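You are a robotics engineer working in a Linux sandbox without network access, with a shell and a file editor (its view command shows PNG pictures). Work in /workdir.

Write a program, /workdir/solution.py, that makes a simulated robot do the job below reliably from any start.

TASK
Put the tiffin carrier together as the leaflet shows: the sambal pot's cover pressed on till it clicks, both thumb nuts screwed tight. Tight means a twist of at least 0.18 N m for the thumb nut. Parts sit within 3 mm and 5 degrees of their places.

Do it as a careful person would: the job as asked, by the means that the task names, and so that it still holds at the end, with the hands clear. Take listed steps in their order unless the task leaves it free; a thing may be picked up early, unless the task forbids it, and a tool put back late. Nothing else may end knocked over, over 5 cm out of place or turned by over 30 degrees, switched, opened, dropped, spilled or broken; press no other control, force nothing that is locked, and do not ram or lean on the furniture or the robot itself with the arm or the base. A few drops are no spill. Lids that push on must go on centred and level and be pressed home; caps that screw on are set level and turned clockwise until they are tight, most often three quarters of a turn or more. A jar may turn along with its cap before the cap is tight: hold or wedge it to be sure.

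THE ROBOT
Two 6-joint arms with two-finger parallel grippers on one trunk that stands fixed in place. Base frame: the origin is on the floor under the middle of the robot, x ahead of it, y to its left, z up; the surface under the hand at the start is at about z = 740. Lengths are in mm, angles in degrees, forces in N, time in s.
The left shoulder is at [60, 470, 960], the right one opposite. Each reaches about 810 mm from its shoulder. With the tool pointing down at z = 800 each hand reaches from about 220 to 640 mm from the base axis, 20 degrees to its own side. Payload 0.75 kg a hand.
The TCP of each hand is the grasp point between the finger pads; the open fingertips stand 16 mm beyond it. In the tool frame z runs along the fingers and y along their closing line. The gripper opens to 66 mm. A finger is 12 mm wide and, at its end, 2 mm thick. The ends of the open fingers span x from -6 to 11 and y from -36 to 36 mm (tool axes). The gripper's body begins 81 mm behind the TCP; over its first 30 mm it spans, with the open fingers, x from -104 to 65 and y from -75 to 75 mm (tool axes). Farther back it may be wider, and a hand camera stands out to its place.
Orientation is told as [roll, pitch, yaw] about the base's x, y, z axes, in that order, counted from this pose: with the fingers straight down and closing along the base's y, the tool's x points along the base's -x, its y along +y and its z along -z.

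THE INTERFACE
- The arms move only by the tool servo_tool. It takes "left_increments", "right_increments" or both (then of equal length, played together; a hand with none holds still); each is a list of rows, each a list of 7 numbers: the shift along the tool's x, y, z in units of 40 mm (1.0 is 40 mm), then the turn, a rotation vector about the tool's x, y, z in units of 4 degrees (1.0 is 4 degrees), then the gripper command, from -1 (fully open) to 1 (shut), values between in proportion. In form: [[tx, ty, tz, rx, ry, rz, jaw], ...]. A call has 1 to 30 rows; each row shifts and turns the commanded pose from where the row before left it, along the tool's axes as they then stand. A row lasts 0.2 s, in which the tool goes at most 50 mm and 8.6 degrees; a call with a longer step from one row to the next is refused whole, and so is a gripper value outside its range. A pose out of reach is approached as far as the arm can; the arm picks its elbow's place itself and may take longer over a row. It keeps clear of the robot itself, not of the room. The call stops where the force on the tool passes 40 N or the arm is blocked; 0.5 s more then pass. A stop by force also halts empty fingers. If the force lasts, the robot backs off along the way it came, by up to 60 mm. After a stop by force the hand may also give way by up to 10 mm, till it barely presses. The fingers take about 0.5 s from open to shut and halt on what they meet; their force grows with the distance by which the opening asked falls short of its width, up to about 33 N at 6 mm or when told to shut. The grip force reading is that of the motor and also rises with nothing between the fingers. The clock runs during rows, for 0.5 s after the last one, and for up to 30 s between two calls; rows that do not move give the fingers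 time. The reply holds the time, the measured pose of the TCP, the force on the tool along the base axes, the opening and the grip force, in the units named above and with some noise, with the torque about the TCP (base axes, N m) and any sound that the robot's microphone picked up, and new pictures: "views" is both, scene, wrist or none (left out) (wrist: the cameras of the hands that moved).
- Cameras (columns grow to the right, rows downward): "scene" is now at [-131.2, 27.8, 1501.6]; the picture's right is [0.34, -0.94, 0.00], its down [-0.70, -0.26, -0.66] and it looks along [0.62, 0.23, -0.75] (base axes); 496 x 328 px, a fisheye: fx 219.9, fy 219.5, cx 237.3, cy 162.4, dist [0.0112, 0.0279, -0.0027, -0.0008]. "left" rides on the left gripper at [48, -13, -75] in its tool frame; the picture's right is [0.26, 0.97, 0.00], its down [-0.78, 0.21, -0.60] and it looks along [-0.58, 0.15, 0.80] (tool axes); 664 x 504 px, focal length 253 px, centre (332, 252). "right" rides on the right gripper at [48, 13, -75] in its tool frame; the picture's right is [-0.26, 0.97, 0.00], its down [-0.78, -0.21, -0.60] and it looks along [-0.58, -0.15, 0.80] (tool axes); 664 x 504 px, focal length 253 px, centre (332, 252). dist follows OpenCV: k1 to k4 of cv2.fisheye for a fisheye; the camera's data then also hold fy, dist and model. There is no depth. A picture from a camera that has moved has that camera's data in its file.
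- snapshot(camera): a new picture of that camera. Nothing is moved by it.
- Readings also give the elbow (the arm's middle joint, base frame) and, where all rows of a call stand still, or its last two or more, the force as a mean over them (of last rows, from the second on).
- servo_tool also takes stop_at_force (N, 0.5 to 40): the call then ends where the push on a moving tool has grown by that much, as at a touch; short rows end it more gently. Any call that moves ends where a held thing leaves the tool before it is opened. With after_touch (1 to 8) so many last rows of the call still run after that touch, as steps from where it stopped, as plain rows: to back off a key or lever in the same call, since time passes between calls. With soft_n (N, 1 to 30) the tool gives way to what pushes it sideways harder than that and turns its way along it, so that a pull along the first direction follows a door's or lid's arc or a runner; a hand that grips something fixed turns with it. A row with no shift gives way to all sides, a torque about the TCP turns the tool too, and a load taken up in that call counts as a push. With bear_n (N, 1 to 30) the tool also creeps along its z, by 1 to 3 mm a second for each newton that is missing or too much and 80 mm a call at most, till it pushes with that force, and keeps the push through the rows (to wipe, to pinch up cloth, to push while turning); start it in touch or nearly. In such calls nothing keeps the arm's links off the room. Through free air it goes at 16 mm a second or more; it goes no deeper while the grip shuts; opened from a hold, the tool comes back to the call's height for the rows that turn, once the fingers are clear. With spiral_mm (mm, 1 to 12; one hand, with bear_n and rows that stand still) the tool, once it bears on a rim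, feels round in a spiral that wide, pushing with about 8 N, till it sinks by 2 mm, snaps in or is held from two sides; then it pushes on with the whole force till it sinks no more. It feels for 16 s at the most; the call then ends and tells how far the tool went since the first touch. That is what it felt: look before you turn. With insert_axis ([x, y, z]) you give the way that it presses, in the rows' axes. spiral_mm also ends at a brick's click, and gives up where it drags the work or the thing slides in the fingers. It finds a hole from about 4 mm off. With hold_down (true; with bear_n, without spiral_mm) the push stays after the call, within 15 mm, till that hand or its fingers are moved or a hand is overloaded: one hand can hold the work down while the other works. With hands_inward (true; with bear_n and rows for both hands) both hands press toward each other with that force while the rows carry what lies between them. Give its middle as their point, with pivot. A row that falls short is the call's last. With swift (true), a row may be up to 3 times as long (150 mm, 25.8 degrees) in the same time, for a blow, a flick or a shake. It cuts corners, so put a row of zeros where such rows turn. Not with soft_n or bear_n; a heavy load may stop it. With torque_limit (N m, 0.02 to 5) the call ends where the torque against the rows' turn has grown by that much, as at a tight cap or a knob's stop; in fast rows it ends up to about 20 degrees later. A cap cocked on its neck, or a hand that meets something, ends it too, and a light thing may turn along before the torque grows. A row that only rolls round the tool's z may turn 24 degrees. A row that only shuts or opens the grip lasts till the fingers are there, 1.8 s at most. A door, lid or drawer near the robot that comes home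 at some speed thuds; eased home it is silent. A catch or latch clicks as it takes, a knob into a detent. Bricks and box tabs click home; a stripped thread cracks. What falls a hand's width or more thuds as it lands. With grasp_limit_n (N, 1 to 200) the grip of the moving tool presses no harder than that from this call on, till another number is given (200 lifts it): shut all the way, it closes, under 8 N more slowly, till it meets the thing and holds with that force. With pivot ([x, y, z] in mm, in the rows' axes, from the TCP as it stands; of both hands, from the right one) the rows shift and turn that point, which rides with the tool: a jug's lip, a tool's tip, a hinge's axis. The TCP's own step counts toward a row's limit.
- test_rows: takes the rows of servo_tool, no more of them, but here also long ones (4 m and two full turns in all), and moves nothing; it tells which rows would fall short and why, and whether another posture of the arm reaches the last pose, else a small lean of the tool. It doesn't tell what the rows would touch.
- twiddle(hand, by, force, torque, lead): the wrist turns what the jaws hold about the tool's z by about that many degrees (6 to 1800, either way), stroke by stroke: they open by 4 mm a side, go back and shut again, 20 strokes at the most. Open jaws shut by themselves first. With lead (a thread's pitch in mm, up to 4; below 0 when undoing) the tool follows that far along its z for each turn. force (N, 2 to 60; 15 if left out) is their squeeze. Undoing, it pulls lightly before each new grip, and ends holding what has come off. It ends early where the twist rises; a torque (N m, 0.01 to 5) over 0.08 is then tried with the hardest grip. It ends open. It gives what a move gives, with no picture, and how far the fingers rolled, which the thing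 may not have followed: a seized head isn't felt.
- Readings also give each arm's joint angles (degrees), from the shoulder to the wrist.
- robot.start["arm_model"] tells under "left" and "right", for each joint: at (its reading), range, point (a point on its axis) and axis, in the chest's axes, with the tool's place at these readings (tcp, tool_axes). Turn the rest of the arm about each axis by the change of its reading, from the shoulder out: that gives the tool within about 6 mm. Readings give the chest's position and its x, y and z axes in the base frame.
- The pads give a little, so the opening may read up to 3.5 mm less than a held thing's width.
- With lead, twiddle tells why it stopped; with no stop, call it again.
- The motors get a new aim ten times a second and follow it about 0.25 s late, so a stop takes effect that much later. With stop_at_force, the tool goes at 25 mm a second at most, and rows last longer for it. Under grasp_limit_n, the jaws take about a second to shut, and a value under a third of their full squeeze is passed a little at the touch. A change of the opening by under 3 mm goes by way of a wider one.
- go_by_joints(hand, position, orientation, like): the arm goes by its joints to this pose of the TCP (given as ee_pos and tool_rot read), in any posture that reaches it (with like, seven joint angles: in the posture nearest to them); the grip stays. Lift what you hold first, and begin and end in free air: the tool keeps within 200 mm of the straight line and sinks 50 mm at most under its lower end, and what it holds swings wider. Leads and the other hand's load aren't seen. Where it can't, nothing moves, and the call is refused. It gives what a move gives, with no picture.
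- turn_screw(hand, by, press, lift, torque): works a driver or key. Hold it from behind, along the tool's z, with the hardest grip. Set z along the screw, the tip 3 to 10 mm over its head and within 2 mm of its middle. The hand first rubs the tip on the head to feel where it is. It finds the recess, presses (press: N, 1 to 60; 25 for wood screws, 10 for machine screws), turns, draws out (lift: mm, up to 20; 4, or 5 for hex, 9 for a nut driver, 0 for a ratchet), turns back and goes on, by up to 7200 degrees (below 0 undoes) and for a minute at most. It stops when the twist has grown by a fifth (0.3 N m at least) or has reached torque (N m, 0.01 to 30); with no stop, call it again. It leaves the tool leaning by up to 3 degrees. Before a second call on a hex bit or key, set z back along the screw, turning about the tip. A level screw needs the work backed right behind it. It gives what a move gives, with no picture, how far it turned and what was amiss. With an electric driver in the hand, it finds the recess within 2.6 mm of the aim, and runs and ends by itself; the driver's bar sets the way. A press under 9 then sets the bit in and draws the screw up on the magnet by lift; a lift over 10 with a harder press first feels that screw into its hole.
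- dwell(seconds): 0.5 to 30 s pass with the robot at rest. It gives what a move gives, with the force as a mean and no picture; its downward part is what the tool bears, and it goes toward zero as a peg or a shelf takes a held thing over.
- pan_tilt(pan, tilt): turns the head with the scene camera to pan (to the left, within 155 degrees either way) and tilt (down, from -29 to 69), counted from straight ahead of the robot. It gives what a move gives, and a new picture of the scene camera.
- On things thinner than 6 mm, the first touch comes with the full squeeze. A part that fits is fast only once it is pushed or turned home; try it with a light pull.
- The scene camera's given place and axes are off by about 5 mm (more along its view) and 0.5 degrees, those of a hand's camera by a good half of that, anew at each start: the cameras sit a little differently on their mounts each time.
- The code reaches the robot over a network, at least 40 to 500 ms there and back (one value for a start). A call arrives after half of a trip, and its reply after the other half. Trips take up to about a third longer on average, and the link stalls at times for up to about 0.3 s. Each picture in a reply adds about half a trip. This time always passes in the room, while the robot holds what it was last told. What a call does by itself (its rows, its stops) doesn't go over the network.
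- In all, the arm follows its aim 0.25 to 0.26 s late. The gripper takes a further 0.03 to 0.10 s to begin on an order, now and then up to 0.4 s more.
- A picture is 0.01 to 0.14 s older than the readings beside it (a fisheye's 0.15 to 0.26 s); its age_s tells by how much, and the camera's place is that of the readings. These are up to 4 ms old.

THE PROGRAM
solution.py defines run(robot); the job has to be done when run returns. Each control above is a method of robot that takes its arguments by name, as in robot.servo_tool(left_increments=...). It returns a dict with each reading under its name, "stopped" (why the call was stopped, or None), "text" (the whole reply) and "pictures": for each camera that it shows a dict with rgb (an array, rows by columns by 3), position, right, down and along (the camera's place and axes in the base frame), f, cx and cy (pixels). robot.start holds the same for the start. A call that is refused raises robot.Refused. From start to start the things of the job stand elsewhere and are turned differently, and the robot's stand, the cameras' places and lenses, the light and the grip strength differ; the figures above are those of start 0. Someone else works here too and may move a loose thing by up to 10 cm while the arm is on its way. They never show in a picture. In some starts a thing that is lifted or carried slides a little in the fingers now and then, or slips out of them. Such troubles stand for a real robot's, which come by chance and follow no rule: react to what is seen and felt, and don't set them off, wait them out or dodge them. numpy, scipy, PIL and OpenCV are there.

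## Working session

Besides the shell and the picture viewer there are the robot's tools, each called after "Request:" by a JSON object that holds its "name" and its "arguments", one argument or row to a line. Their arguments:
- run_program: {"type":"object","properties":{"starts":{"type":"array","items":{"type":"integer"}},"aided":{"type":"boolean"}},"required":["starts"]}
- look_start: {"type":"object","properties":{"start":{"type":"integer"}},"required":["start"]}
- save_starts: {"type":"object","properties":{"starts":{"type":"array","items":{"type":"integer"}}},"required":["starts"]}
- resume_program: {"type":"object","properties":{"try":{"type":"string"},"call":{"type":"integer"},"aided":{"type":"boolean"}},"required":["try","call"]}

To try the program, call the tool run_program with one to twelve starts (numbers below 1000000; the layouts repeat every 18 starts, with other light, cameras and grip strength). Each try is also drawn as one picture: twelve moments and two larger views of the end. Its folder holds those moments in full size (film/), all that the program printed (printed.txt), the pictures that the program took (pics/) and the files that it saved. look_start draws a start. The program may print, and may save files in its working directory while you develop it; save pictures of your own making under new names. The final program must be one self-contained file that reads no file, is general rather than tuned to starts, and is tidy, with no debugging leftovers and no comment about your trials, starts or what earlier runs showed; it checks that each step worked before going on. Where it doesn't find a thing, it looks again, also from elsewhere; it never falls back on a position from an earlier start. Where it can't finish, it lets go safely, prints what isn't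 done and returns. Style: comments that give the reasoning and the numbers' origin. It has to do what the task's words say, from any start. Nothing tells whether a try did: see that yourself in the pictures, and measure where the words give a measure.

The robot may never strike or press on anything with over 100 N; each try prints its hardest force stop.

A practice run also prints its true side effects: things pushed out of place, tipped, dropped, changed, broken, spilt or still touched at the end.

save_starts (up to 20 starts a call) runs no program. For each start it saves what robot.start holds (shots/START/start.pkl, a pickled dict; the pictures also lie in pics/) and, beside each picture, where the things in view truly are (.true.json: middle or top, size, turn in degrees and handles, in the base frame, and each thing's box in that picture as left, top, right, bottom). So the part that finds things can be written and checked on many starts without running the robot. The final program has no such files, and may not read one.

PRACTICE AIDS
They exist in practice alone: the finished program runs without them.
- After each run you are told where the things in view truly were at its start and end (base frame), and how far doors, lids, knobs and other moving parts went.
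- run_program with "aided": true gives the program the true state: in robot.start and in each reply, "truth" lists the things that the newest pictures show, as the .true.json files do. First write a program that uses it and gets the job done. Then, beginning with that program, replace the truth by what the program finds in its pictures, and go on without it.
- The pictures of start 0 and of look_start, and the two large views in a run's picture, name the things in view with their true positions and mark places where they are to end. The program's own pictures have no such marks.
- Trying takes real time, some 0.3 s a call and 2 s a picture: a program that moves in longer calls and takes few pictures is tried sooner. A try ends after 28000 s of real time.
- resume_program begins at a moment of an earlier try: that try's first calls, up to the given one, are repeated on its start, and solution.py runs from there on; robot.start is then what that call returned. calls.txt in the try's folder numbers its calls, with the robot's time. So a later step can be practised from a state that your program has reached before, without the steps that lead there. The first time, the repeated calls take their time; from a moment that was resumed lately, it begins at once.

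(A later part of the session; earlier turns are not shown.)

```bash
cd /workdir; cat > tl.py <<'E'
import json,pickle,glob
import numpy as np
for s in range(18):
    t=json.load(open(f'shots/{s}/pics/000_scene.true.json'))['things']
    d=pickle.load(open(f'shots/{s}/start.pkl','rb'))
    print('--',s,d['left_ee_pos'],d['right_ee_pos'],d['head pan, tilt'],d['pictures']['scene']['position'],d['chest position'], d['pictures']['left']['f'],d['pictures']['scene']['f'],d['pictures']['left']['rgb'].shape,d['pictures']['scene']['rgb'].shape)
    for x in t: print('   %-20s'%x['name'],x['centre'],x['size'],x['yaw'],x['tilt'],x['foot_top_z'])
E
python3 tl.py
```

```text
-- 0 [323.0, 143.5, 1023.2] [261.1, -125.1, 1082.3] [20.1, 48.5] [-131.2   27.8 1501.6] [0.2, 0.1, 960.2] 252.8 219.9 (504, 664, 3) (328, 496, 3)
   tiffin frame         [485.0, -21.0, 824.0] [160.0, 110.0, 169.0] -161.0 0 [740.0, 909.0]
   green tiffin tier    [394.0, 317.0, 770.0] [157.0, 110.0, 51.0] 161.0 1 [743.0, 798.0]
   yellow tiffin tier   [583.0, 332.0, 770.0] [157.0, 110.0, 51.0] 177.0 1 [743.0, 798.0]
   pink tiffin tier     [445.0, -245.0, 769.0] [157.0, 110.0, 51.0] 180.0 0 [744.0, 795.0]
   tier divider         [423.0, 204.0, 762.0] [3.0, 101.0, 37.0] -88.0 0 [744.0, 781.0]
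   sambal pot           [555.0, 179.0, 759.0] [44.0, 44.0, 30.0] 168.0 0 [744.0, 774.0]
   tiffin lid           [445.0, -405.0, 757.0] [157.0, 110.0, 26.0] 180.0 0 [744.0, 769.0]
   tiffin handle        [637.0, -333.0, 769.0] [157.0, 18.0, 53.0] 34.0 2 [740.0, 798.0]
   sambal pot cover     [628.0, -93.0, 746.0] [50.0, 50.0, 12.0] 173.0 0 [740.0, 751.0]
   thumb nut            [328.0, 175.0, 748.0] [26.0, 26.0, 16.0] 121.0 0 [740.0, 756.0]
   thumb nut            [313.0, -237.0, 748.0] [26.0, 26.0, 16.0] -114.0 0 [740.0, 756.0]
   black tier tray      [490.0, 286.0, 747.0] [320.0, 300.0, 14.0] -88.0 0 [740.0, 754.0]
-- 1 [278.7, 78.3, 1080.5] [373.0, -186.9, 985.4] [-20.9, 47.9] [-131.1  -29.  1502.4] [0.1, 0.0, 960.1] 252.8 219.9 (504, 664, 3) (328, 496, 3)
   tiffin frame         [489.0, -38.0, 824.0] [160.0, 110.0, 169.0] 142.0 0 [740.0, 909.0]
   green tiffin tier    [390.0, 331.0, 769.0] [157.0, 110.0, 51.0] 83.0 0 [744.0, 795.0]
   yellow tiffin tier   [532.0, 315.0, 769.0] [157.0, 110.0, 51.0] -89.0 0 [744.0, 795.0]
   pink tiffin tier     [395.0, -245.0, 769.0] [157.0, 110.0, 51.0] -180.0 0 [744.0, 795.0]
   tier divider         [391.0, 173.0, 762.0] [3.0, 101.0, 37.0] -89.0 0 [744.0, 781.0]
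   sambal pot           [307.0, 37.0, 755.0] [44.0, 44.0, 30.0] -161.0 0 [740.0, 770.0]
   tiffin lid           [362.0, -401.0, 757.0] [157.0, 110.0, 26.0] -173.0 1 [744.0, 771.0]
   tiffin handle        [616.0, -328.0, 769.0] [157.0, 18.0, 53.0] 34.0 2 [740.0, 798.0]
   sambal pot cover     [315.0, -112.0, 746.0] [50.0, 50.0, 12.0] 137.0 0 [740.0, 751.0]
   thumb nut            [624.0, 302.0, 748.0] [26.0, 26.0, 16.0] -134.0 0 [740.0, 756.0]
   thumb nut            [277.0, -218.0, 748.0] [26.0, 26.0, 16.0] 0.0 0 [740.0, 756.0]
   black lid tray       [450.0, -330.0, 745.0] [320.0, 300.0, 11.0] -90.0 0 [740.0, 751.0]
   tiffin leaflet       [730.0, -40.0, 873.0] [420.0, 193.0, 265.0] -90.0 0 [740.0, 1005.0]
   black tier tray      [460.0, 254.0, 747.0] [320.0, 300.0, 14.0] -89.0 0 [740.0, 754.0]
-- 2 [321.8, 145.9, 1001.6] [327.2, -131.7, 1028.6] [0.5, 58.0] [-1.3620e+02  6.0000e-01  1.4889e+03] [0.0, -0.0, 960.0] 252.8 219.9 (504, 664, 3) (328, 496, 3)
   tiffin frame         [496.0, 44.0, 824.0] [160.0, 110.0, 169.0] -92.0 0 [740.0, 909.0]
   green tiffin tier    [391.0, 407.0, 769.0] [157.0, 110.0, 51.0] -90.0 0 [744.0, 795.0]
   yellow tiffin tier   [555.0, 368.0, 769.0] [157.0, 110.0, 51.0] 167.0 0 [744.0, 795.0]
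   pink tiffin tier     [332.0, 46.0, 765.0] [157.0, 110.0, 51.0] 120.0 0 [740.0, 791.0]
   tier divider         [394.0, 267.0, 762.0] [3.0, 101.0, 37.0] -90.0 0 [744.0, 781.0]
   sambal pot           [341.0, 218.0, 759.0] [44.0, 44.0, 30.0] 177.0 0 [744.0, 774.0]
   tiffin lid           [438.0, -351.0, 757.0] [157.0, 110.0, 26.0] -179.0 0 [744.0, 769.0]
   tiffin handle        [682.0, -347.0, 766.0] [157.0, 18.0, 53.0] -86.0 0 [740.0, 793.0]
   sambal pot cover     [608.0, -338.0, 750.0] [50.0, 50.0, 12.0] -127.0 0 [744.0, 755.0]
   thumb nut            [624.0, -39.0, 748.0] [26.0, 26.0, 16.0] -26.0 0 [740.0, 756.0]
   thumb nut            [361.0, -207.0, 752.0] [26.0, 26.0, 16.0] 92.0 0 [744.0, 760.0]
   black tier tray      [464.0, 347.0, 747.0] [320.0, 300.0, 14.0] -90.0 0 [740.0, 754.0]
   black lid tray       [492.0, -275.0, 745.0] [320.0, 300.0, 11.0] -89.0 0 [740.0, 751.0]
-- 3 [281.4, 66.6, 1049.2] [324.6, -138.7, 988.0] [1.7, 40.8] [-119.9    2.6 1512.8] [0.2, 0.2, 959.9] 252.8 219.9 (504, 664, 3) (328, 496, 3)
   tiffin frame         [458.0, -64.0, 824.0] [160.0, 110.0, 169.0] -90.0 0 [740.0, 909.0]
   green tiffin tier    [341.0, 323.0, 769.0] [157.0, 110.0, 51.0] -92.0 0 [744.0, 795.0]
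   yellow tiffin tier   [504.0, 349.0, 769.0] [157.0, 110.0, 51.0] 93.0 0 [744.0, 795.0]
   pink tiffin tier     [376.0, -267.0, 769.0] [157.0, 110.0, 51.0] 179.0 0 [744.0, 795.0]
   tier divider         [338.0, 183.0, 762.0] [3.0, 101.0, 37.0] -92.0 0 [744.0, 781.0]
   sambal pot           [582.0, -9.0, 755.0] [44.0, 44.0, 30.0] -112.0 0 [740.0, 770.0]
   tiffin lid           [389.0, -427.0, 757.0] [157.0, 110.0, 26.0] 156.0 0 [744.0, 769.0]
   tiffin handle        [705.0, -366.0, 766.0] [157.0, 18.0, 53.0] 87.0 0 [740.0, 793.0]
   sambal pot cover     [339.0, -76.0, 746.0] [50.0, 50.0, 12.0] -94.0 0 [740.0, 751.0]
   thumb nut            [355.0, 8.0, 748.0] [26.0, 26.0, 16.0] 28.0 0 [740.0, 756.0]
   thumb nut            [588.0, -151.0, 748.0] [26.0, 26.0, 16.0] -134.0 0 [740.0, 756.0]
   black lid tray       [430.0, -354.0, 745.0] [320.0, 300.0, 11.0] -91.0 0 [740.0, 751.0]
   black tier tray      [412.0, 260.0, 747.0] [320.0, 300.0, 14.0] -92.0 0 [740.0, 754.0]
-- 4 [273.9, 93.3, 1072.9] [372.5, -187.4, 984.7] [10.9, 31.2] [-115.8   17.6 1527.8] [-0.0, -0.0, 960.1] 252.8 219.9 (504, 664, 3) (328, 496, 3)
   tiffin frame         [431.0, -37.0, 824.0] [160.0, 110.0, 169.0] -75.0 0 [740.0, 909.0]
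   green tiffin tier    [364.0, 316.0, 769.0] [157.0, 110.0, 51.0] -82.0 0 [744.0, 795.0]
   yellow tiffin tier   [507.0, 315.0, 769.0] [157.0, 110.0, 51.0] 100.0 0 [744.0, 795.0]
   pink tiffin tier     [403.0, -237.0, 769.0] [157.0, 110.0, 51.0] 178.0 0 [744.0, 795.0]
   tier divider         [386.0, 178.0, 762.0] [3.0, 101.0, 37.0] -82.0 0 [744.0, 781.0]
   sambal pot           [485.0, 166.0, 759.0] [44.0, 44.0, 30.0] 35.0 0 [744.0, 774.0]
   tiffin lid           [438.0, -416.0, 757.0] [157.0, 110.0, 26.0] 70.0 0 [744.0, 771.0]
   tiffin handle        [604.0, -440.0, 769.0] [157.0, 18.0, 53.0] 137.0 2 [740.0, 798.0]
   sambal pot cover     [581.0, -197.0, 750.0] [50.0, 50.0, 12.0] 160.0 0 [744.0, 755.0]
   thumb nut            [329.0, 130.0, 752.0] [26.0, 26.0, 16.0] 94.0 0 [744.0, 760.0]
   thumb nut            [323.0, -106.0, 748.0] [26.0, 26.0, 16.0] 155.0 0 [740.0, 756.0]
   black lid tray       [456.0, -324.0, 745.0] [320.0, 300.0, 11.0] -92.0 0 [740.0, 751.0]
   tiffin leaflet       [731.0, -53.0, 873.0] [420.0, 193.0, 265.0] -91.0 0 [740.0, 1005.0]
   black tier tray      [445.0, 267.0, 747.0] [320.0, 300.0, 14.0] -82.0 0 [740.0, 754.0]
-- 5 [356.2, 218.8, 1012.7] [345.9, -64.7, 1021.2] [3.7, 67.7] [-148.5    3.7 1477.9] [-0.0, -0.1, 960.1] 252.8 219.9 (504, 664, 3) (328, 496, 3)
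   tiffin frame         [453.0, 127.0, 824.0] [160.0, 110.0, 169.0] -86.0 0 [740.0, 909.0]
   green tiffin tier    [361.0, 456.0, 769.0] [157.0, 110.0, 51.0] -81.0 0 [744.0, 795.0]
   yellow tiffin tier   [522.0, 450.0, 769.0] [157.0, 110.0, 51.0] -79.0 0 [744.0, 795.0]
   pink tiffin tier     [365.0, -78.0, 769.0] [157.0, 110.0, 51.0] -176.0 0 [744.0, 795.0]
   tier divider         [384.0, 318.0, 762.0] [3.0, 101.0, 37.0] -81.0 0 [744.0, 781.0]
   sambal pot           [379.0, 271.0, 759.0] [44.0, 44.0, 30.0] -30.0 0 [744.0, 774.0]
   tiffin lid           [375.0, -238.0, 757.0] [157.0, 110.0, 26.0] -176.0 0 [744.0, 769.0]
   tiffin handle        [713.0, -198.0, 766.0] [157.0, 18.0, 53.0] -59.0 0 [740.0, 793.0]
   sambal pot cover     [514.0, -94.0, 750.0] [50.0, 50.0, 12.0] -174.0 0 [744.0, 755.0]
   thumb nut            [347.0, 127.0, 748.0] [26.0, 26.0, 16.0] 131.0 0 [740.0, 756.0]
   thumb nut            [471.0, -36.0, 752.0] [26.0, 26.0, 16.0] 123.0 0 [744.0, 760.0]
   black lid tray       [425.0, -160.0, 745.0] [320.0, 300.0, 11.0] -86.0 0 [740.0, 751.0]
   black tier tray      [442.0, 407.0, 747.0] [320.0, 300.0, 14.0] -81.0 0 [740.0, 754.0]
   tiffin leaflet       [726.0, 120.0, 873.0] [420.0, 193.0, 265.0] -90.0 0 [740.0, 1005.0]
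-- 6 [272.2, 97.5, 1054.8] [364.7, -203.7, 1038.1] [-10.0, 67.4] [-148.9  -10.3 1478.3] [-0.1, -0.1, 959.9] 252.8 219.9 (504, 664, 3) (328, 496, 3)
   tiffin frame         [455.0, -40.0, 824.0] [160.0, 110.0, 169.0] -90.0 0 [740.0, 909.0]
   green tiffin tier    [367.0, 336.0, 769.0] [157.0, 110.0, 51.0] 10.0 0 [744.0, 795.0]
   yellow tiffin tier   [528.0, 304.0, 769.0] [157.0, 110.0, 51.0] -94.0 0 [744.0, 795.0]
   pink tiffin tier     [321.0, -50.0, 765.0] [157.0, 110.0, 51.0] 90.0 0 [740.0, 791.0]
   tier divider         [376.0, 173.0, 762.0] [3.0, 101.0, 37.0] -94.0 0 [744.0, 781.0]
   sambal pot           [558.0, 28.0, 755.0] [44.0, 44.0, 30.0] 52.0 0 [740.0, 770.0]
   tiffin lid           [349.0, -399.0, 757.0] [157.0, 110.0, 26.0] 113.0 0 [744.0, 769.0]
   tiffin handle        [582.0, -449.0, 769.0] [157.0, 18.0, 53.0] -176.0 2 [740.0, 798.0]
   sambal pot cover     [502.0, -273.0, 750.0] [50.0, 50.0, 12.0] -20.0 0 [744.0, 755.0]
   thumb nut            [310.0, 136.0, 752.0] [26.0, 26.0, 16.0] -168.0 0 [744.0, 760.0]
   thumb nut            [742.0, -287.0, 748.0] [26.0, 26.0, 16.0] -134.0 0 [740.0, 756.0]
   black lid tray       [440.0, -342.0, 745.0] [320.0, 300.0, 11.0] -93.0 0 [740.0, 751.0]
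   black tier tray      [451.0, 249.0, 747.0] [320.0, 300.0, 14.0] -94.0 0 [740.0, 754.0]
-- 7 [357.5, 216.4, 1027.4] [276.5, -83.8, 1083.9] [-9.6, 62.5] [-142.5  -10.9 1483.6] [-0.2, 0.0, 960.1] 252.8 219.9 (504, 664, 3) (328, 496, 3)
   tiffin frame         [492.0, 24.0, 824.0] [160.0, 110.0, 169.0] -95.0 0 [740.0, 909.0]
   green tiffin tier    [436.0, 413.0, 769.0] [157.0, 110.0, 51.0] -95.0 0 [744.0, 795.0]
   yellow tiffin tier   [581.0, 399.0, 769.0] [157.0, 110.0, 51.0] -95.0 0 [744.0, 795.0]
   pink tiffin tier     [472.0, -211.0, 770.0] [157.0, 110.0, 51.0] -176.0 1 [744.0, 797.0]
   tier divider         [426.0, 273.0, 762.0] [3.0, 101.0, 37.0] -95.0 0 [744.0, 781.0]
   sambal pot           [620.0, 268.0, 759.0] [44.0, 44.0, 30.0] 111.0 0 [744.0, 774.0]
   tiffin lid           [398.0, -410.0, 757.0] [157.0, 110.0, 26.0] -170.0 1 [744.0, 771.0]
   tiffin handle        [570.0, -384.0, 770.0] [157.0, 18.0, 53.0] 54.0 0 [744.0, 797.0]
   sambal pot cover     [365.0, 12.0, 746.0] [50.0, 50.0, 12.0] 94.0 0 [740.0, 751.0]
   thumb nut            [370.0, 314.0, 752.0] [26.0, 26.0, 16.0] 175.0 0 [744.0, 760.0]
   thumb nut            [608.0, -99.0, 748.0] [26.0, 26.0, 16.0] -27.0 0 [740.0, 756.0]
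   black tier tray      [503.0, 346.0, 747.0] [320.0, 300.0, 14.0] -95.0 0 [740.0, 754.0]
-- 8 [275.4, 90.2, 1078.2] [341.0, -242.0, 1032.7] [10.3, 36.0] [-118.1   16.1 1520.2] [-0.1, 0.2, 960.1] 252.8 219.9 (504, 664, 3) (328, 496, 3)
   tiffin frame         [369.0, -22.0, 824.0] [160.0, 110.0, 169.0] -142.0 0 [740.0, 909.0]
   green tiffin tier    [339.0, 357.0, 769.0] [157.0, 110.0, 51.0] -94.0 0 [744.0, 795.0]
   yellow tiffin tier   [509.0, 383.0, 770.0] [157.0, 110.0, 51.0] 23.0 1 [743.0, 798.0]
   pink tiffin tier     [330.0, -237.0, 769.0] [157.0, 110.0, 51.0] 144.0 0 [744.0, 795.0]
   tier divider         [334.0, 217.0, 762.0] [3.0, 101.0, 37.0] -94.0 0 [744.0, 781.0]
   sambal pot           [432.0, 163.0, 759.0] [44.0, 44.0, 30.0] -138.0 0 [744.0, 774.0]
   tiffin lid           [386.0, -399.0, 757.0] [157.0, 110.0, 26.0] -172.0 0 [744.0, 769.0]
   tiffin handle        [611.0, -380.0, 769.0] [157.0, 18.0, 53.0] 25.0 2 [740.0, 798.0]
   sambal pot cover     [690.0, -283.0, 746.0] [50.0, 50.0, 12.0] 81.0 0 [740.0, 751.0]
   thumb nut            [520.0, 142.0, 752.0] [26.0, 26.0, 16.0] -147.0 0 [744.0, 760.0]
   thumb nut            [545.0, -310.0, 752.0] [26.0, 26.0, 16.0] 66.0 0 [744.0, 760.0]
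   black lid tray       [430.0, -317.0, 745.0] [320.0, 300.0, 11.0] -82.0 0 [740.0, 751.0]
   black tier tray      [409.0, 292.0, 747.0] [320.0, 300.0, 14.0] -94.0 0 [740.0, 754.0]
-- 9 [334.5, 113.0, 1027.3] [303.1, -182.7, 1089.8] [8.6, 33.2] [-116.1   13.7 1524.7] [-0.0, -0.1, 959.9] 252.8 219.9 (504, 664, 3) (328, 496, 3)
   tiffin frame         [413.0, -20.0, 824.0] [160.0, 110.0, 169.0] -94.0 0 [740.0, 909.0]
   green tiffin tier    [308.0, 359.0, 769.0] [157.0, 110.0, 51.0] -93.0 0 [744.0, 795.0]
   yellow tiffin tier   [454.0, 352.0, 769.0] [157.0, 110.0, 51.0] -93.0 0 [744.0, 795.0]
   pink tiffin tier     [346.0, -218.0, 769.0] [157.0, 110.0, 51.0] 137.0 0 [744.0, 795.0]
   tier divider         [305.0, 219.0, 762.0] [3.0, 101.0, 37.0] -93.0 0 [744.0, 781.0]
   sambal pot           [471.0, 167.0, 759.0] [44.0, 44.0, 30.0] 38.0 0 [744.0, 774.0]
   tiffin lid           [332.0, -388.0, 757.0] [157.0, 110.0, 26.0] -179.0 0 [744.0, 769.0]
   tiffin handle        [561.0, -298.0, 769.0] [157.0, 18.0, 53.0] 172.0 2 [740.0, 798.0]
   sambal pot cover     [484.0, -367.0, 750.0] [50.0, 50.0, 12.0] 4.0 0 [744.0, 755.0]
   thumb nut            [300.0, -26.0, 748.0] [26.0, 26.0, 16.0] -136.0 0 [740.0, 756.0]
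   thumb nut            [507.0, 61.0, 748.0] [26.0, 26.0, 16.0] -11.0 0 [740.0, 756.0]
   black tier tray      [378.0, 296.0, 747.0] [320.0, 300.0, 14.0] -93.0 0 [740.0, 754.0]
   black lid tray       [386.0, -312.0, 745.0] [320.0, 300.0, 11.0] -89.0 0 [740.0, 751.0]
   tiffin leaflet       [677.0, -15.0, 873.0] [420.0, 193.0, 265.0] -86.0 0 [740.0, 1005.0]
-- 10 [318.0, 155.0, 1027.3] [328.2, -130.9, 1050.1] [-15.4, 57.0] [-137.7  -19.1 1490.1] [-0.0, -0.1, 959.9] 252.8 219.9 (504, 664, 3) (328, 496, 3)
   tiffin frame         [451.0, 9.0, 824.0] [160.0, 110.0, 169.0] -87.0 0 [740.0, 909.0]
   green tiffin tier    [343.0, 406.0, 769.0] [157.0, 110.0, 51.0] 178.0 0 [744.0, 795.0]
   yellow tiffin tier   [509.0, 401.0, 769.0] [157.0, 110.0, 51.0] -86.0 0 [744.0, 795.0]
   pink tiffin tier     [467.0, -179.0, 769.0] [157.0, 110.0, 51.0] -87.0 0 [744.0, 795.0]
   tier divider         [377.0, 251.0, 762.0] [3.0, 101.0, 37.0] -86.0 0 [744.0, 781.0]
   sambal pot           [298.0, 63.0, 755.0] [44.0, 44.0, 30.0] 178.0 0 [740.0, 770.0]
   tiffin lid           [395.0, -355.0, 757.0] [157.0, 110.0, 26.0] -180.0 0 [744.0, 769.0]
   tiffin handle        [601.0, -340.0, 769.0] [157.0, 18.0, 53.0] 162.0 2 [740.0, 798.0]
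   sambal pot cover     [578.0, 60.0, 746.0] [50.0, 50.0, 12.0] 131.0 0 [740.0, 751.0]
   thumb nut            [272.0, -6.0, 748.0] [26.0, 26.0, 16.0] 147.0 0 [740.0, 756.0]
   black tier tray      [441.0, 336.0, 747.0] [320.0, 300.0, 14.0] -86.0 0 [740.0, 754.0]
   black lid tray       [450.0, -280.0, 745.0] [320.0, 300.0, 11.0] -90.0 0 [740.0, 751.0]
-- 11 [332.8, 119.4, 1036.1] [335.5, -108.0, 1017.6] [-19.5, 68.8] [-153.1  -19.1 1476.8] [-0.0, 0.0, 960.0] 252.8 219.9 (504, 664, 3) (328, 496, 3)
   tiffin frame         [448.0, 24.0, 824.0] [160.0, 110.0, 169.0] -166.0 0 [740.0, 909.0]
   green tiffin tier    [360.0, 336.0, 769.0] [157.0, 110.0, 51.0] -89.0 0 [744.0, 795.0]
   yellow tiffin tier   [506.0, 339.0, 769.0] [157.0, 110.0, 51.0] -89.0 0 [744.0, 795.0]
   pink tiffin tier     [346.0, -225.0, 769.0] [157.0, 110.0, 51.0] -8.0 0 [744.0, 795.0]
   tier divider         [366.0, 196.0, 762.0] [3.0, 101.0, 37.0] -89.0 0 [744.0, 781.0]
   sambal pot           [720.0, 268.0, 755.0] [44.0, 44.0, 30.0] -119.0 0 [740.0, 770.0]
   tiffin lid           [419.0, -390.0, 757.0] [157.0, 110.0, 26.0] 18.0 0 [744.0, 769.0]
   tiffin handle        [542.0, -346.0, 770.0] [157.0, 18.0, 53.0] -85.0 0 [744.0, 797.0]
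   sambal pot cover     [285.0, -16.0, 746.0] [50.0, 50.0, 12.0] -64.0 0 [740.0, 751.0]
   thumb nut            [407.0, 142.0, 752.0] [26.0, 26.0, 16.0] 88.0 0 [744.0, 760.0]
   thumb nut            [383.0, -98.0, 748.0] [26.0, 26.0, 16.0] -177.0 0 [740.0, 756.0]
   black tier tray      [435.0, 277.0, 747.0] [320.0, 300.0, 14.0] -89.0 0 [740.0, 754.0]
   black lid tray       [432.0, -295.0, 745.0] [320.0, 300.0, 11.0] -85.0 0 [740.0, 751.0]
   tiffin leaflet       [711.0, -67.0, 873.0] [420.0, 193.0, 265.0] -90.0 0 [740.0, 1005.0]
-- 12 [339.0, 99.7, 1018.9] [333.9, -252.4, 1065.9] [-2.5, 37.8] [-117.8   -3.9 1517.5] [-0.0, 0.1, 960.1] 252.8 219.9 (504, 664, 3) (328, 496, 3)
   tiffin frame         [379.0, -41.0, 824.0] [160.0, 110.0, 169.0] 171.0 0 [740.0, 909.0]
   green tiffin tier    [356.0, 360.0, 769.0] [157.0, 110.0, 51.0] 93.0 0 [744.0, 795.0]
   yellow tiffin tier   [517.0, 328.0, 769.0] [157.0, 110.0, 51.0] 88.0 0 [744.0, 795.0]
   pink tiffin tier     [397.0, -240.0, 769.0] [157.0, 110.0, 51.0] 168.0 0 [744.0, 795.0]
   tier divider         [363.0, 196.0, 762.0] [3.0, 101.0, 37.0] -88.0 0 [744.0, 781.0]
   sambal pot           [568.0, -60.0, 755.0] [44.0, 44.0, 30.0] 113.0 0 [740.0, 770.0]
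   tiffin lid           [324.0, -412.0, 757.0] [157.0, 110.0, 26.0] -69.0 1 [744.0, 771.0]
   tiffin handle        [528.0, -478.0, 769.0] [157.0, 18.0, 53.0] 179.0 2 [740.0, 798.0]
   sambal pot cover     [562.0, -172.0, 746.0] [50.0, 50.0, 12.0] -25.0 0 [740.0, 751.0]
   thumb nut            [496.0, 70.0, 748.0] [26.0, 26.0, 16.0] 178.0 0 [740.0, 756.0]
   thumb nut            [647.0, -336.0, 748.0] [26.0, 26.0, 16.0] -1.0 0 [740.0, 756.0]
   black tier tray      [429.0, 279.0, 747.0] [320.0, 300.0, 14.0] -88.0 0 [740.0, 754.0]
   black lid tray       [432.0, -334.0, 745.0] [320.0, 300.0, 11.0] -102.0 0 [740.0, 751.0]
   tiffin leaflet       [726.0, -25.0, 873.0] [420.0, 193.0, 265.0] -90.0 0 [740.0, 1005.0]
-- 13 [312.4, 167.7, 1089.5] [343.9, -75.7, 1017.6] [0.7, 43.5] [-1.2190e+02  1.1000e+00  1.5088e+03] [-0.1, -0.0, 960.0] 252.8 219.9 (504, 664, 3) (328, 496, 3)
   tiffin frame         [366.0, 72.0, 824.0] [160.0, 110.0, 169.0] -3.0 0 [740.0, 909.0]
   green tiffin tier    [377.0, 410.0, 769.0] [157.0, 110.0, 51.0] -90.0 0 [744.0, 795.0]
   yellow tiffin tier   [523.0, 410.0, 769.0] [157.0, 110.0, 51.0] -90.0 0 [744.0, 795.0]
   pink tiffin tier     [377.0, -123.0, 769.0] [157.0, 110.0, 51.0] -179.0 0 [744.0, 795.0]
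   tier divider         [380.0, 270.0, 762.0] [3.0, 101.0, 37.0] -90.0 0 [744.0, 781.0]
   sambal pot           [277.0, 286.0, 755.0] [44.0, 44.0, 30.0] 44.0 0 [740.0, 770.0]
   tiffin lid           [373.0, -303.0, 757.0] [157.0, 110.0, 26.0] -11.0 0 [744.0, 769.0]
   tiffin handle        [556.0, -350.0, 769.0] [157.0, 18.0, 53.0] 0.0 2 [740.0, 798.0]
   sambal pot cover     [685.0, -228.0, 746.0] [50.0, 50.0, 12.0] -19.0 0 [740.0, 751.0]
   thumb nut            [669.0, 321.0, 748.0] [26.0, 26.0, 16.0] -122.0 0 [740.0, 756.0]
   thumb nut            [565.0, 87.0, 748.0] [26.0, 26.0, 16.0] -31.0 0 [740.0, 756.0]
   black lid tray       [433.0, -207.0, 745.0] [320.0, 300.0, 11.0] -89.0 0 [740.0, 751.0]
   black tier tray      [450.0, 350.0, 747.0] [320.0, 300.0, 14.0] -90.0 0 [740.0, 754.0]
   tiffin leaflet       [719.0, 70.0, 873.0] [420.0, 193.0, 265.0] -90.0 0 [740.0, 1005.0]
-- 14 [349.0, 48.3, 1019.4] [356.8, -217.3, 1040.6] [-0.9, 29.9] [-1.135e+02 -1.500e+00  1.530e+03] [-0.1, 0.1, 960.1] 252.8 219.9 (504, 664, 3) (328, 496, 3)
   tiffin frame         [460.0, -53.0, 824.0] [160.0, 110.0, 169.0] 115.0 0 [740.0, 909.0]
   green tiffin tier    [345.0, 357.0, 769.0] [157.0, 110.0, 51.0] -17.0 0 [744.0, 795.0]
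   yellow tiffin tier   [516.0, 257.0, 769.0] [157.0, 110.0, 51.0] -98.0 0 [744.0, 795.0]
   pink tiffin tier     [380.0, -259.0, 769.0] [157.0, 110.0, 51.0] -180.0 0 [744.0, 795.0]
   tier divider         [353.0, 184.0, 762.0] [3.0, 101.0, 37.0] -93.0 0 [744.0, 781.0]
   sambal pot           [508.0, 124.0, 759.0] [44.0, 44.0, 30.0] -90.0 0 [744.0, 774.0]
   tiffin lid           [388.0, -444.0, 757.0] [157.0, 110.0, 26.0] 162.0 0 [744.0, 769.0]
   tiffin handle        [541.0, -402.0, 770.0] [157.0, 18.0, 53.0] -90.0 0 [744.0, 797.0]
   sambal pot cover     [677.0, -339.0, 746.0] [50.0, 50.0, 12.0] 124.0 0 [740.0, 751.0]
   thumb nut            [317.0, 32.0, 748.0] [26.0, 26.0, 16.0] 20.0 0 [740.0, 756.0]
   thumb nut            [523.0, -281.0, 752.0] [26.0, 26.0, 16.0] 31.0 0 [744.0, 760.0]
   black lid tray       [435.0, -343.0, 745.0] [320.0, 300.0, 11.0] -90.0 0 [740.0, 751.0]
   black tier tray      [427.0, 260.0, 747.0] [320.0, 300.0, 14.0] -93.0 0 [740.0, 754.0]
   tiffin leaflet       [716.0, -13.0, 873.0] [420.0, 193.0, 265.0] -89.0 0 [740.0, 1005.0]
-- 15 [272.2, 99.5, 1061.8] [348.6, -230.6, 1037.5] [-16.6, 42.1] [-123.3  -25.  1509.8] [0.0, -0.1, 960.2] 252.8 219.9 (504, 664, 3) (328, 496, 3)
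   tiffin frame         [593.0, -46.0, 824.0] [160.0, 110.0, 169.0] -92.0 0 [740.0, 909.0]
   green tiffin tier    [456.0, 392.0, 769.0] [157.0, 110.0, 51.0] -80.0 0 [744.0, 795.0]
   yellow tiffin tier   [635.0, 374.0, 770.0] [157.0, 110.0, 51.0] -71.0 1 [743.0, 798.0]
   pink tiffin tier     [473.0, -275.0, 769.0] [157.0, 110.0, 51.0] -175.0 0 [744.0, 795.0]
   tier divider         [453.0, 213.0, 762.0] [3.0, 101.0, 37.0] -98.0 0 [744.0, 781.0]
   sambal pot           [631.0, 226.0, 759.0] [44.0, 44.0, 30.0] -117.0 0 [744.0, 774.0]
   tiffin lid           [467.0, -459.0, 757.0] [157.0, 110.0, 26.0] -10.0 1 [744.0, 771.0]
   tiffin handle        [667.0, -487.0, 769.0] [157.0, 18.0, 53.0] -69.0 2 [740.0, 798.0]
   sambal pot cover     [627.0, -348.0, 750.0] [50.0, 50.0, 12.0] 77.0 0 [744.0, 755.0]
   thumb nut            [453.0, 68.0, 748.0] [26.0, 26.0, 16.0] -151.0 0 [740.0, 756.0]
   thumb nut            [372.0, -119.0, 748.0] [26.0, 26.0, 16.0] 33.0 0 [740.0, 756.0]
   black lid tray       [542.0, -367.0, 745.0] [320.0, 300.0, 11.0] -82.0 0 [740.0, 751.0]
-- 16 [343.9, 238.0, 1071.9] [274.1, -90.9, 1068.9] [-4.8, 63.8] [-143.4   -5.4 1482.1] [-0.0, 0.1, 959.9] 252.8 219.9 (504, 664, 3) (328, 496, 3)
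   tiffin frame         [427.0, 59.0, 824.0] [160.0, 110.0, 169.0] -114.0 0 [740.0, 909.0]
   green tiffin tier    [463.0, 437.0, 769.0] [157.0, 110.0, 51.0] 76.0 0 [744.0, 795.0]
   yellow tiffin tier   [623.0, 410.0, 769.0] [157.0, 110.0, 51.0] -90.0 0 [744.0, 795.0]
   pink tiffin tier     [487.0, -149.0, 769.0] [157.0, 110.0, 51.0] -65.0 0 [744.0, 795.0]
   tier divider         [480.0, 270.0, 762.0] [3.0, 101.0, 37.0] -90.0 0 [744.0, 781.0]
   sambal pot           [465.0, 224.0, 759.0] [44.0, 44.0, 30.0] 144.0 0 [744.0, 774.0]
   tiffin lid           [470.0, -318.0, 757.0] [157.0, 110.0, 26.0] 174.0 0 [744.0, 769.0]
   tiffin handle        [604.0, -394.0, 769.0] [157.0, 18.0, 53.0] -120.0 2 [740.0, 798.0]
   sambal pot cover     [659.0, -180.0, 750.0] [50.0, 50.0, 12.0] 61.0 0 [744.0, 755.0]
   thumb nut            [652.0, 121.0, 748.0] [26.0, 26.0, 16.0] -151.0 0 [740.0, 756.0]
   black tier tray      [550.0, 350.0, 747.0] [320.0, 300.0, 14.0] -90.0 0 [740.0, 754.0]
   black lid tray       [533.0, -249.0, 745.0] [320.0, 300.0, 11.0] -96.0 0 [740.0, 751.0]
-- 17 [298.7, 190.9, 1085.7] [274.8, -87.3, 1052.9] [-0.3, 29.3] [-1.131e+02 -6.000e-01  1.531e+03] [-0.0, 0.0, 960.0] 252.8 219.9 (504, 664, 3) (328, 496, 3)
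   tiffin frame         [455.0, 110.0, 824.0] [160.0, 110.0, 169.0] -90.0 0 [740.0, 909.0]
   green tiffin tier    [355.0, 455.0, 769.0] [157.0, 110.0, 51.0] -93.0 0 [744.0, 795.0]
   yellow tiffin tier   [519.0, 357.0, 770.0] [157.0, 110.0, 51.0] -102.0 1 [744.0, 797.0]
   pink tiffin tier     [384.0, -75.0, 769.0] [157.0, 110.0, 51.0] 103.0 0 [744.0, 795.0]
   tier divider         [351.0, 315.0, 762.0] [3.0, 101.0, 37.0] -93.0 0 [744.0, 781.0]
   sambal pot           [353.0, 86.0, 755.0] [44.0, 44.0, 30.0] 6.0 0 [740.0, 770.0]
   tiffin lid           [408.0, -236.0, 757.0] [157.0, 110.0, 26.0] -179.0 0 [744.0, 769.0]
   tiffin handle        [490.0, -84.0, 770.0] [157.0, 18.0, 53.0] 83.0 0 [744.0, 797.0]
   sambal pot cover     [553.0, 64.0, 746.0] [50.0, 50.0, 12.0] -99.0 0 [740.0, 751.0]
   thumb nut            [542.0, 125.0, 748.0] [26.0, 26.0, 16.0] 96.0 0 [740.0, 756.0]
   thumb nut            [604.0, -380.0, 748.0] [26.0, 26.0, 16.0] -61.0 0 [740.0, 756.0]
   black lid tray       [462.0, -160.0, 745.0] [320.0, 300.0, 11.0] -89.0 0 [740.0, 751.0]
   black tier tray      [425.0, 391.0, 747.0] [320.0, 300.0, 14.0] -93.0 0 [740.0, 754.0]
```

```bash
cd /workdir; python3 -c "
from PIL import Image
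import numpy as np
ims=[Image.open(f'shots/{s}/pics/000_scene.png').convert('RGB') for s in range(18)]
W=Image.new('RGB',(496*3,328*3))
for k in range(2):
  for i in range(9): W.paste(ims[k*9+i],((i%3)*496,(i//3)*328))
  W.save(f'/tmp/m{k}.png')
"
```

```text
(no output)
```

View /tmp/m0.png

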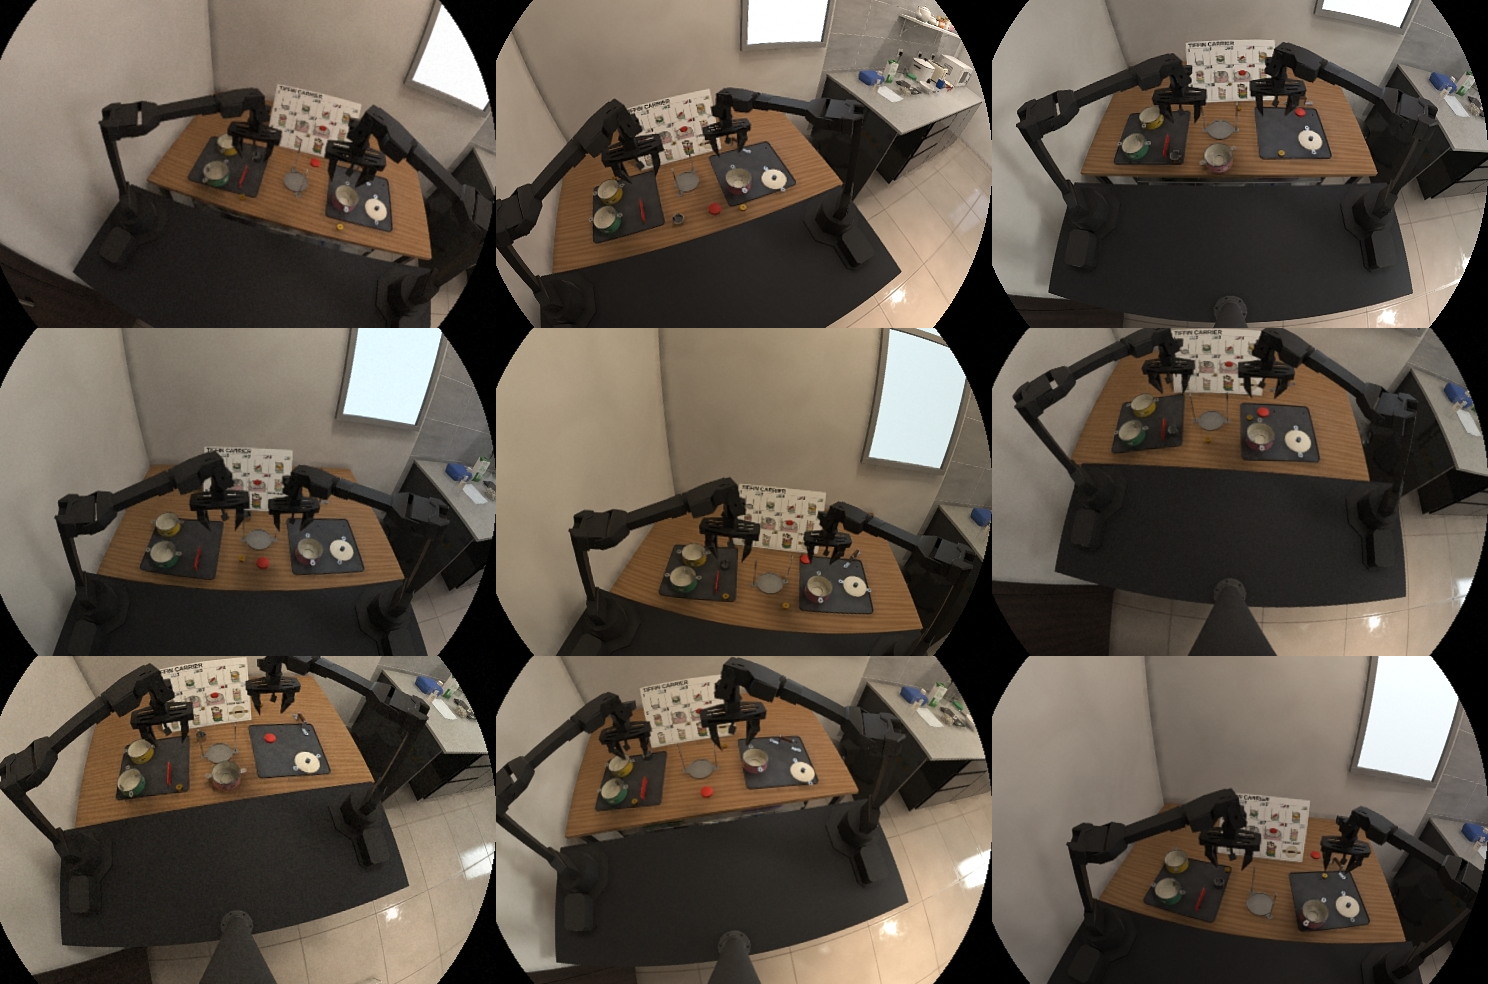

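Request:
{"name": "look_start", "arguments": {
  "start": 5
}}

```text
t: 0.0
left_ee_pos: [356.2, 218.8, 1012.7]
left_tool_rot: [0.7, 0.9, -0.1]
left_wrist_force: [-0.5, 0.2, 0.1]
left_ft_torque: [0.04, 0.0, -0.01]
left_grip_width: 66.0
left_finger_force: 0.1
left_joint angles: [40.3, 6.9, 0.0, 90.4, 0.1, 83.9, 40.1]
left_elbow: [131.9, 408.2, 1251.0]
right_ee_pos: [345.9, -64.7, 1021.2]
right_tool_rot: [-1.1, 0.9, 0.4]
right_wrist_force: [0.2, 0.0, -1.6]
right_ft_torque: [0.04, -0.02, -0.04]
right_grip_width: 66.0
right_finger_force: 0.1
right_joint angles: [54.8, 30.2, 0.0, 53.8, 0.1, 97.4, 54.3]
right_elbow: [177.0, -305.0, 1189.0]
chest position: [-0.0, -0.1, 960.1]
chest axes: [[1.0, 0.0004, 0.0], [-0.0004, 1.0, 0.0], [0.0, 0.0, 1.0]]
head pan, tilt: [3.7, 67.7]
pictures: runs/002_start5/pics/000_scene.png, runs/002_start5/pics/000_right.png, runs/002_start5/pics/000_left.png
```

```bash
cd /workdir; ls -R pics look* 2>/dev/null | head; python3 -c "
from PIL import Image
import numpy as np
W=Image.new('RGB',(664*3,504*2))
for i,s in enumerate([1,4,12]):
  for j,c in enumerate(['left','right']):
    W.paste(Image.open(f'shots/{s}/pics/000_{c}.png').convert('RGB').rotate(180),(i*664,j*504))
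W.save('/tmp/m.png')
"
```

```text
pics:
```

View /tmp/m.png

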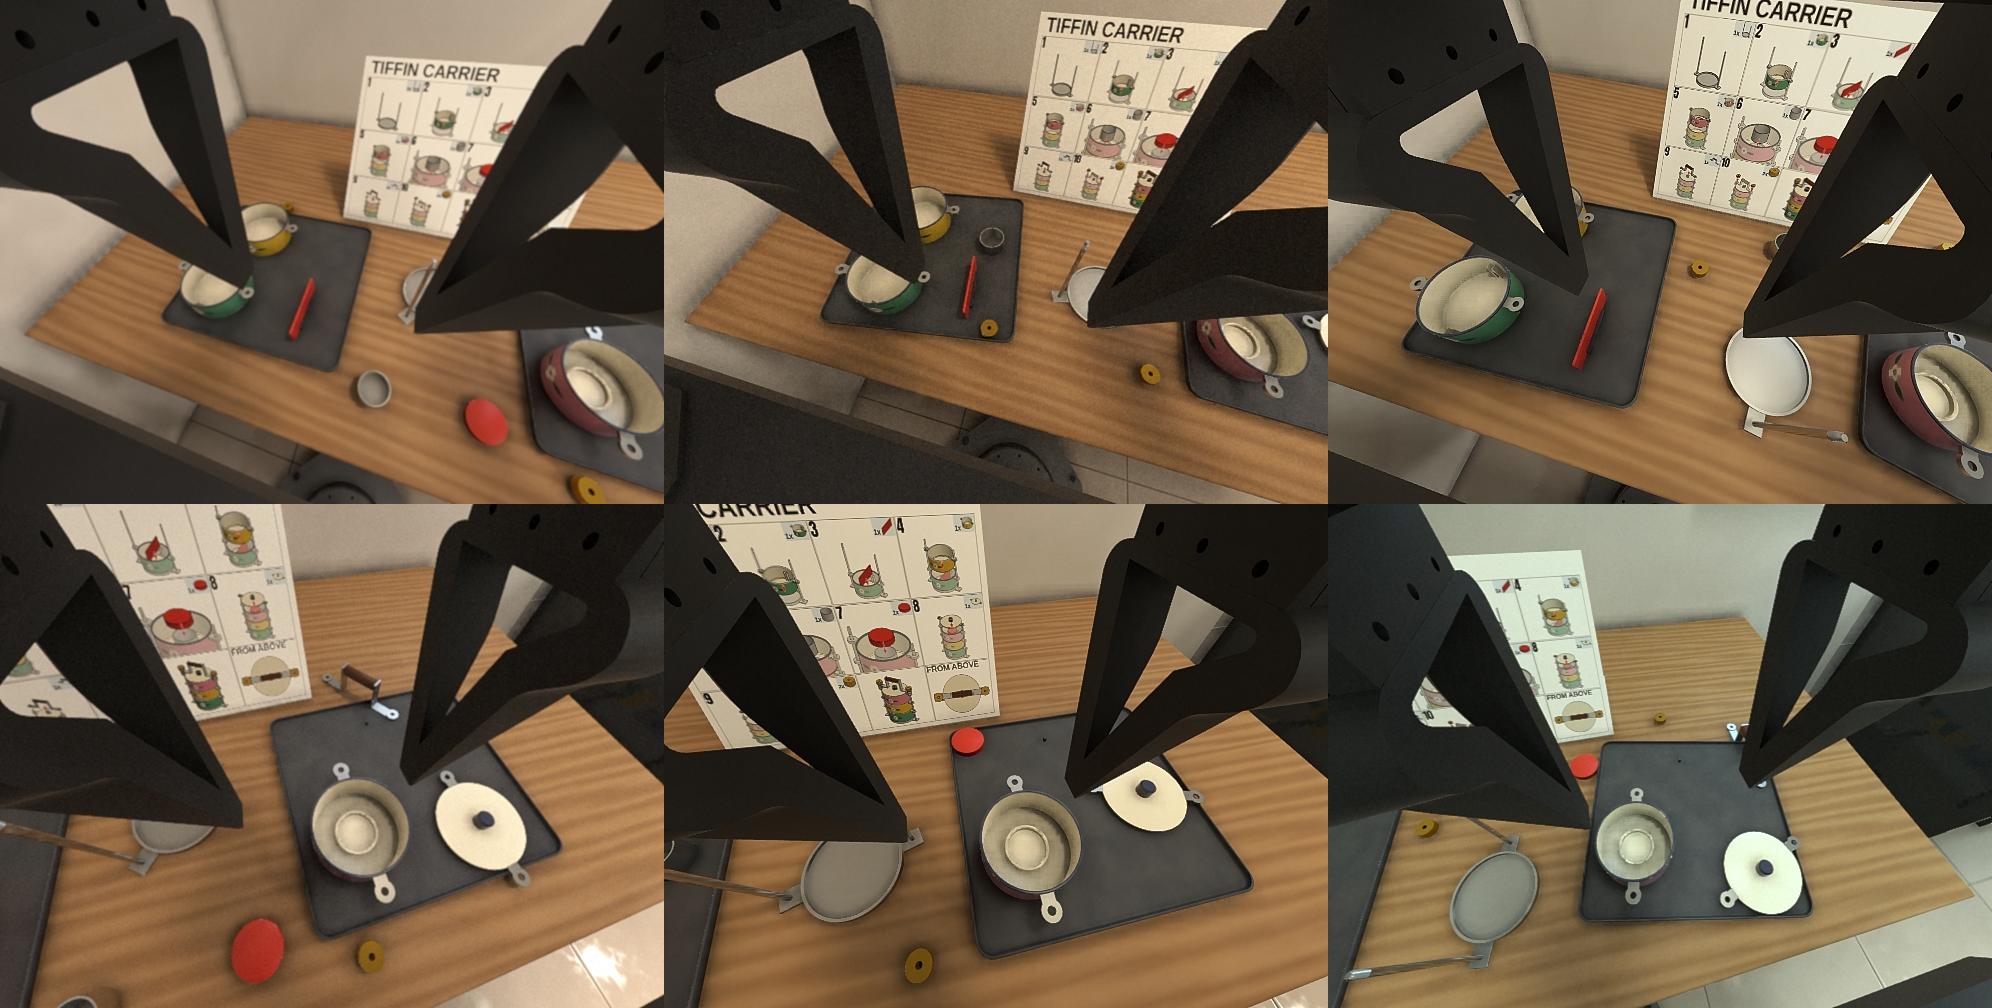

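View /workdir/runs/002_start5/pics/000_right.png

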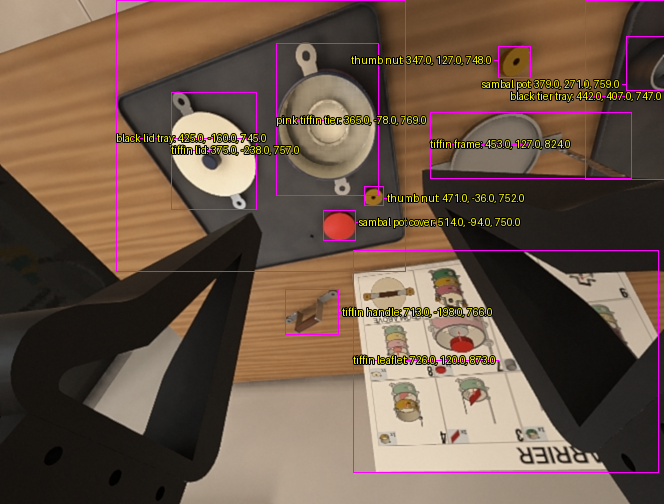

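```bash
cd /workdir; ls -R runs | head -30; cat runs/002_start5/pics/000_right.json
```

```text
runs:
002_start5

runs/002_start5:
pics

runs/002_start5/pics:
000_left.json
000_left.png
000_right.json
000_right.png
000_scene.json
000_scene.png
{"position": [297.4, -50.4, 1097.1], "right": [0.2485, 0.9684, -0.0198], "down": [0.7846, -0.1892, 0.5903], "along": [0.5679, -0.1621, -0.8069], "f": 252.8, "cx": 332.0, "cy": 252.0, "age_s": 0.029}
```

```bash
cd /workdir; mkdir -p dev; cat > dev/base.py <<'E'
import numpy as np, cv2, pickle, time, os, sys
from scipy.spatial.transform import Rotation as Rot
np.set_printoptions(precision=2, suppress=True, linewidth=160)
R0=np.diag([-1.,1.,-1.])
def rpy2R(rpy): return Rot.from_euler('xyz',rpy,degrees=True).as_matrix()@R0
def R2rpy(R): return Rot.from_matrix(R@R0.T).as_euler('xyz',degrees=True)
def rz(a): return Rot.from_euler('z',a,degrees=True).as_matrix()
def ry(a): return Rot.from_euler('y',a,degrees=True).as_matrix()
def rx(a): return Rot.from_euler('x',a,degrees=True).as_matrix()
class Arm:
    def __init__(s,robot,side):
        s.robot=robot; s.side=side; s.last=robot.start; s.jaw=-1
    @property
    def p(s): return np.array(s.last[s.side+'_ee_pos'],float)
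    @property
    def R(s): return rpy2R(s.last[s.side+'_tool_rot'])
    def rows(s,p0,Ra,p1,Rb,step=30,turn=7):
        rv=Rot.from_matrix(Ra.T@Rb).as_rotvec(degrees=True)
        n=int(max(1,np.ceil(np.linalg.norm(p1-p0)/step),np.ceil(np.linalg.norm(rv)/turn)))
        out=[];R=Ra
        for i in range(n):
            out.append([*(R.T@(p1-p0)/n/40),*(rv/n/4),s.jaw])
            R=R@Rot.from_rotvec(rv/n,degrees=True).as_matrix()
        return [[float(v) for v in r] for r in out]
    def send(s,rows,**k):
        while rows:
            s.last=s.robot.servo_tool(**{s.side+'_increments':rows[:30]},**k); rows=rows[30:]
            if s.last['stopped']: print('STOP',s.last['stopped']); break
        return s.last
    def go(s,p,R,step=30,**k):
        s.send(s.rows(s.p,s.R,np.array(p,float),R,step),**k)
        print('go',s.side,np.array(p),R2rpy(R),'->',s.p,R2rpy(s.R),s.last[s.side+'_wrist_force'],s.last['t'])
    def snap(s):
        r=s.robot.snapshot(camera=s.side); return r
E
cat > solution.py <<'E'
import sys; sys.path.insert(0,'/workdir/dev')
from base import *
def run(robot):
    print(os.getcwd(), [a for a in dir(robot) if not a.startswith('_')])
    print(robot.start.keys()); print(robot.start['truth'])
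    L=Arm(robot,'left'); Rr=Arm(robot,'right')
    L.go([330,330,1050],rpy2R([0,0,0]))
    print(L.last['text'])
    for i in range(3):
        L.send([[0,0,0,0,0,0,-1]]); print(L.p,R2rpy(L.R))
    for i in range(6):
        L.send([[0.025,0,0,0,0,0,-1]]); print('x1mm',L.p,R2rpy(L.R))
    for i in range(6):
        L.send([[0,0,-0.025,0,0,0,-1]]); print('z1mm',L.p,R2rpy(L.R))
    log=[]
    Rr.last=L.last
    for p,r in [([480,-40,1000],[0,-20,0]),([560,-40,1010],[0,-30,0]),([600,60,1010],[0,-30,0]),([600,-150,1010],[0,-30,0]),([620,-130,960],[0,-30,0]),([620,-130,880],[0,-30,0]),([600,-130,1000],[0,-30,0])]:
        Rr.go(p,rpy2R(r)); x=Rr.snap(); log.append(x)
    print(x['text'], x.keys())
    x=robot.pan_tilt(pan=0,tilt=40)
    print(x['text'])
    pickle.dump(log,open('log.pkl','wb'))
E
```

```text
(no output)
```

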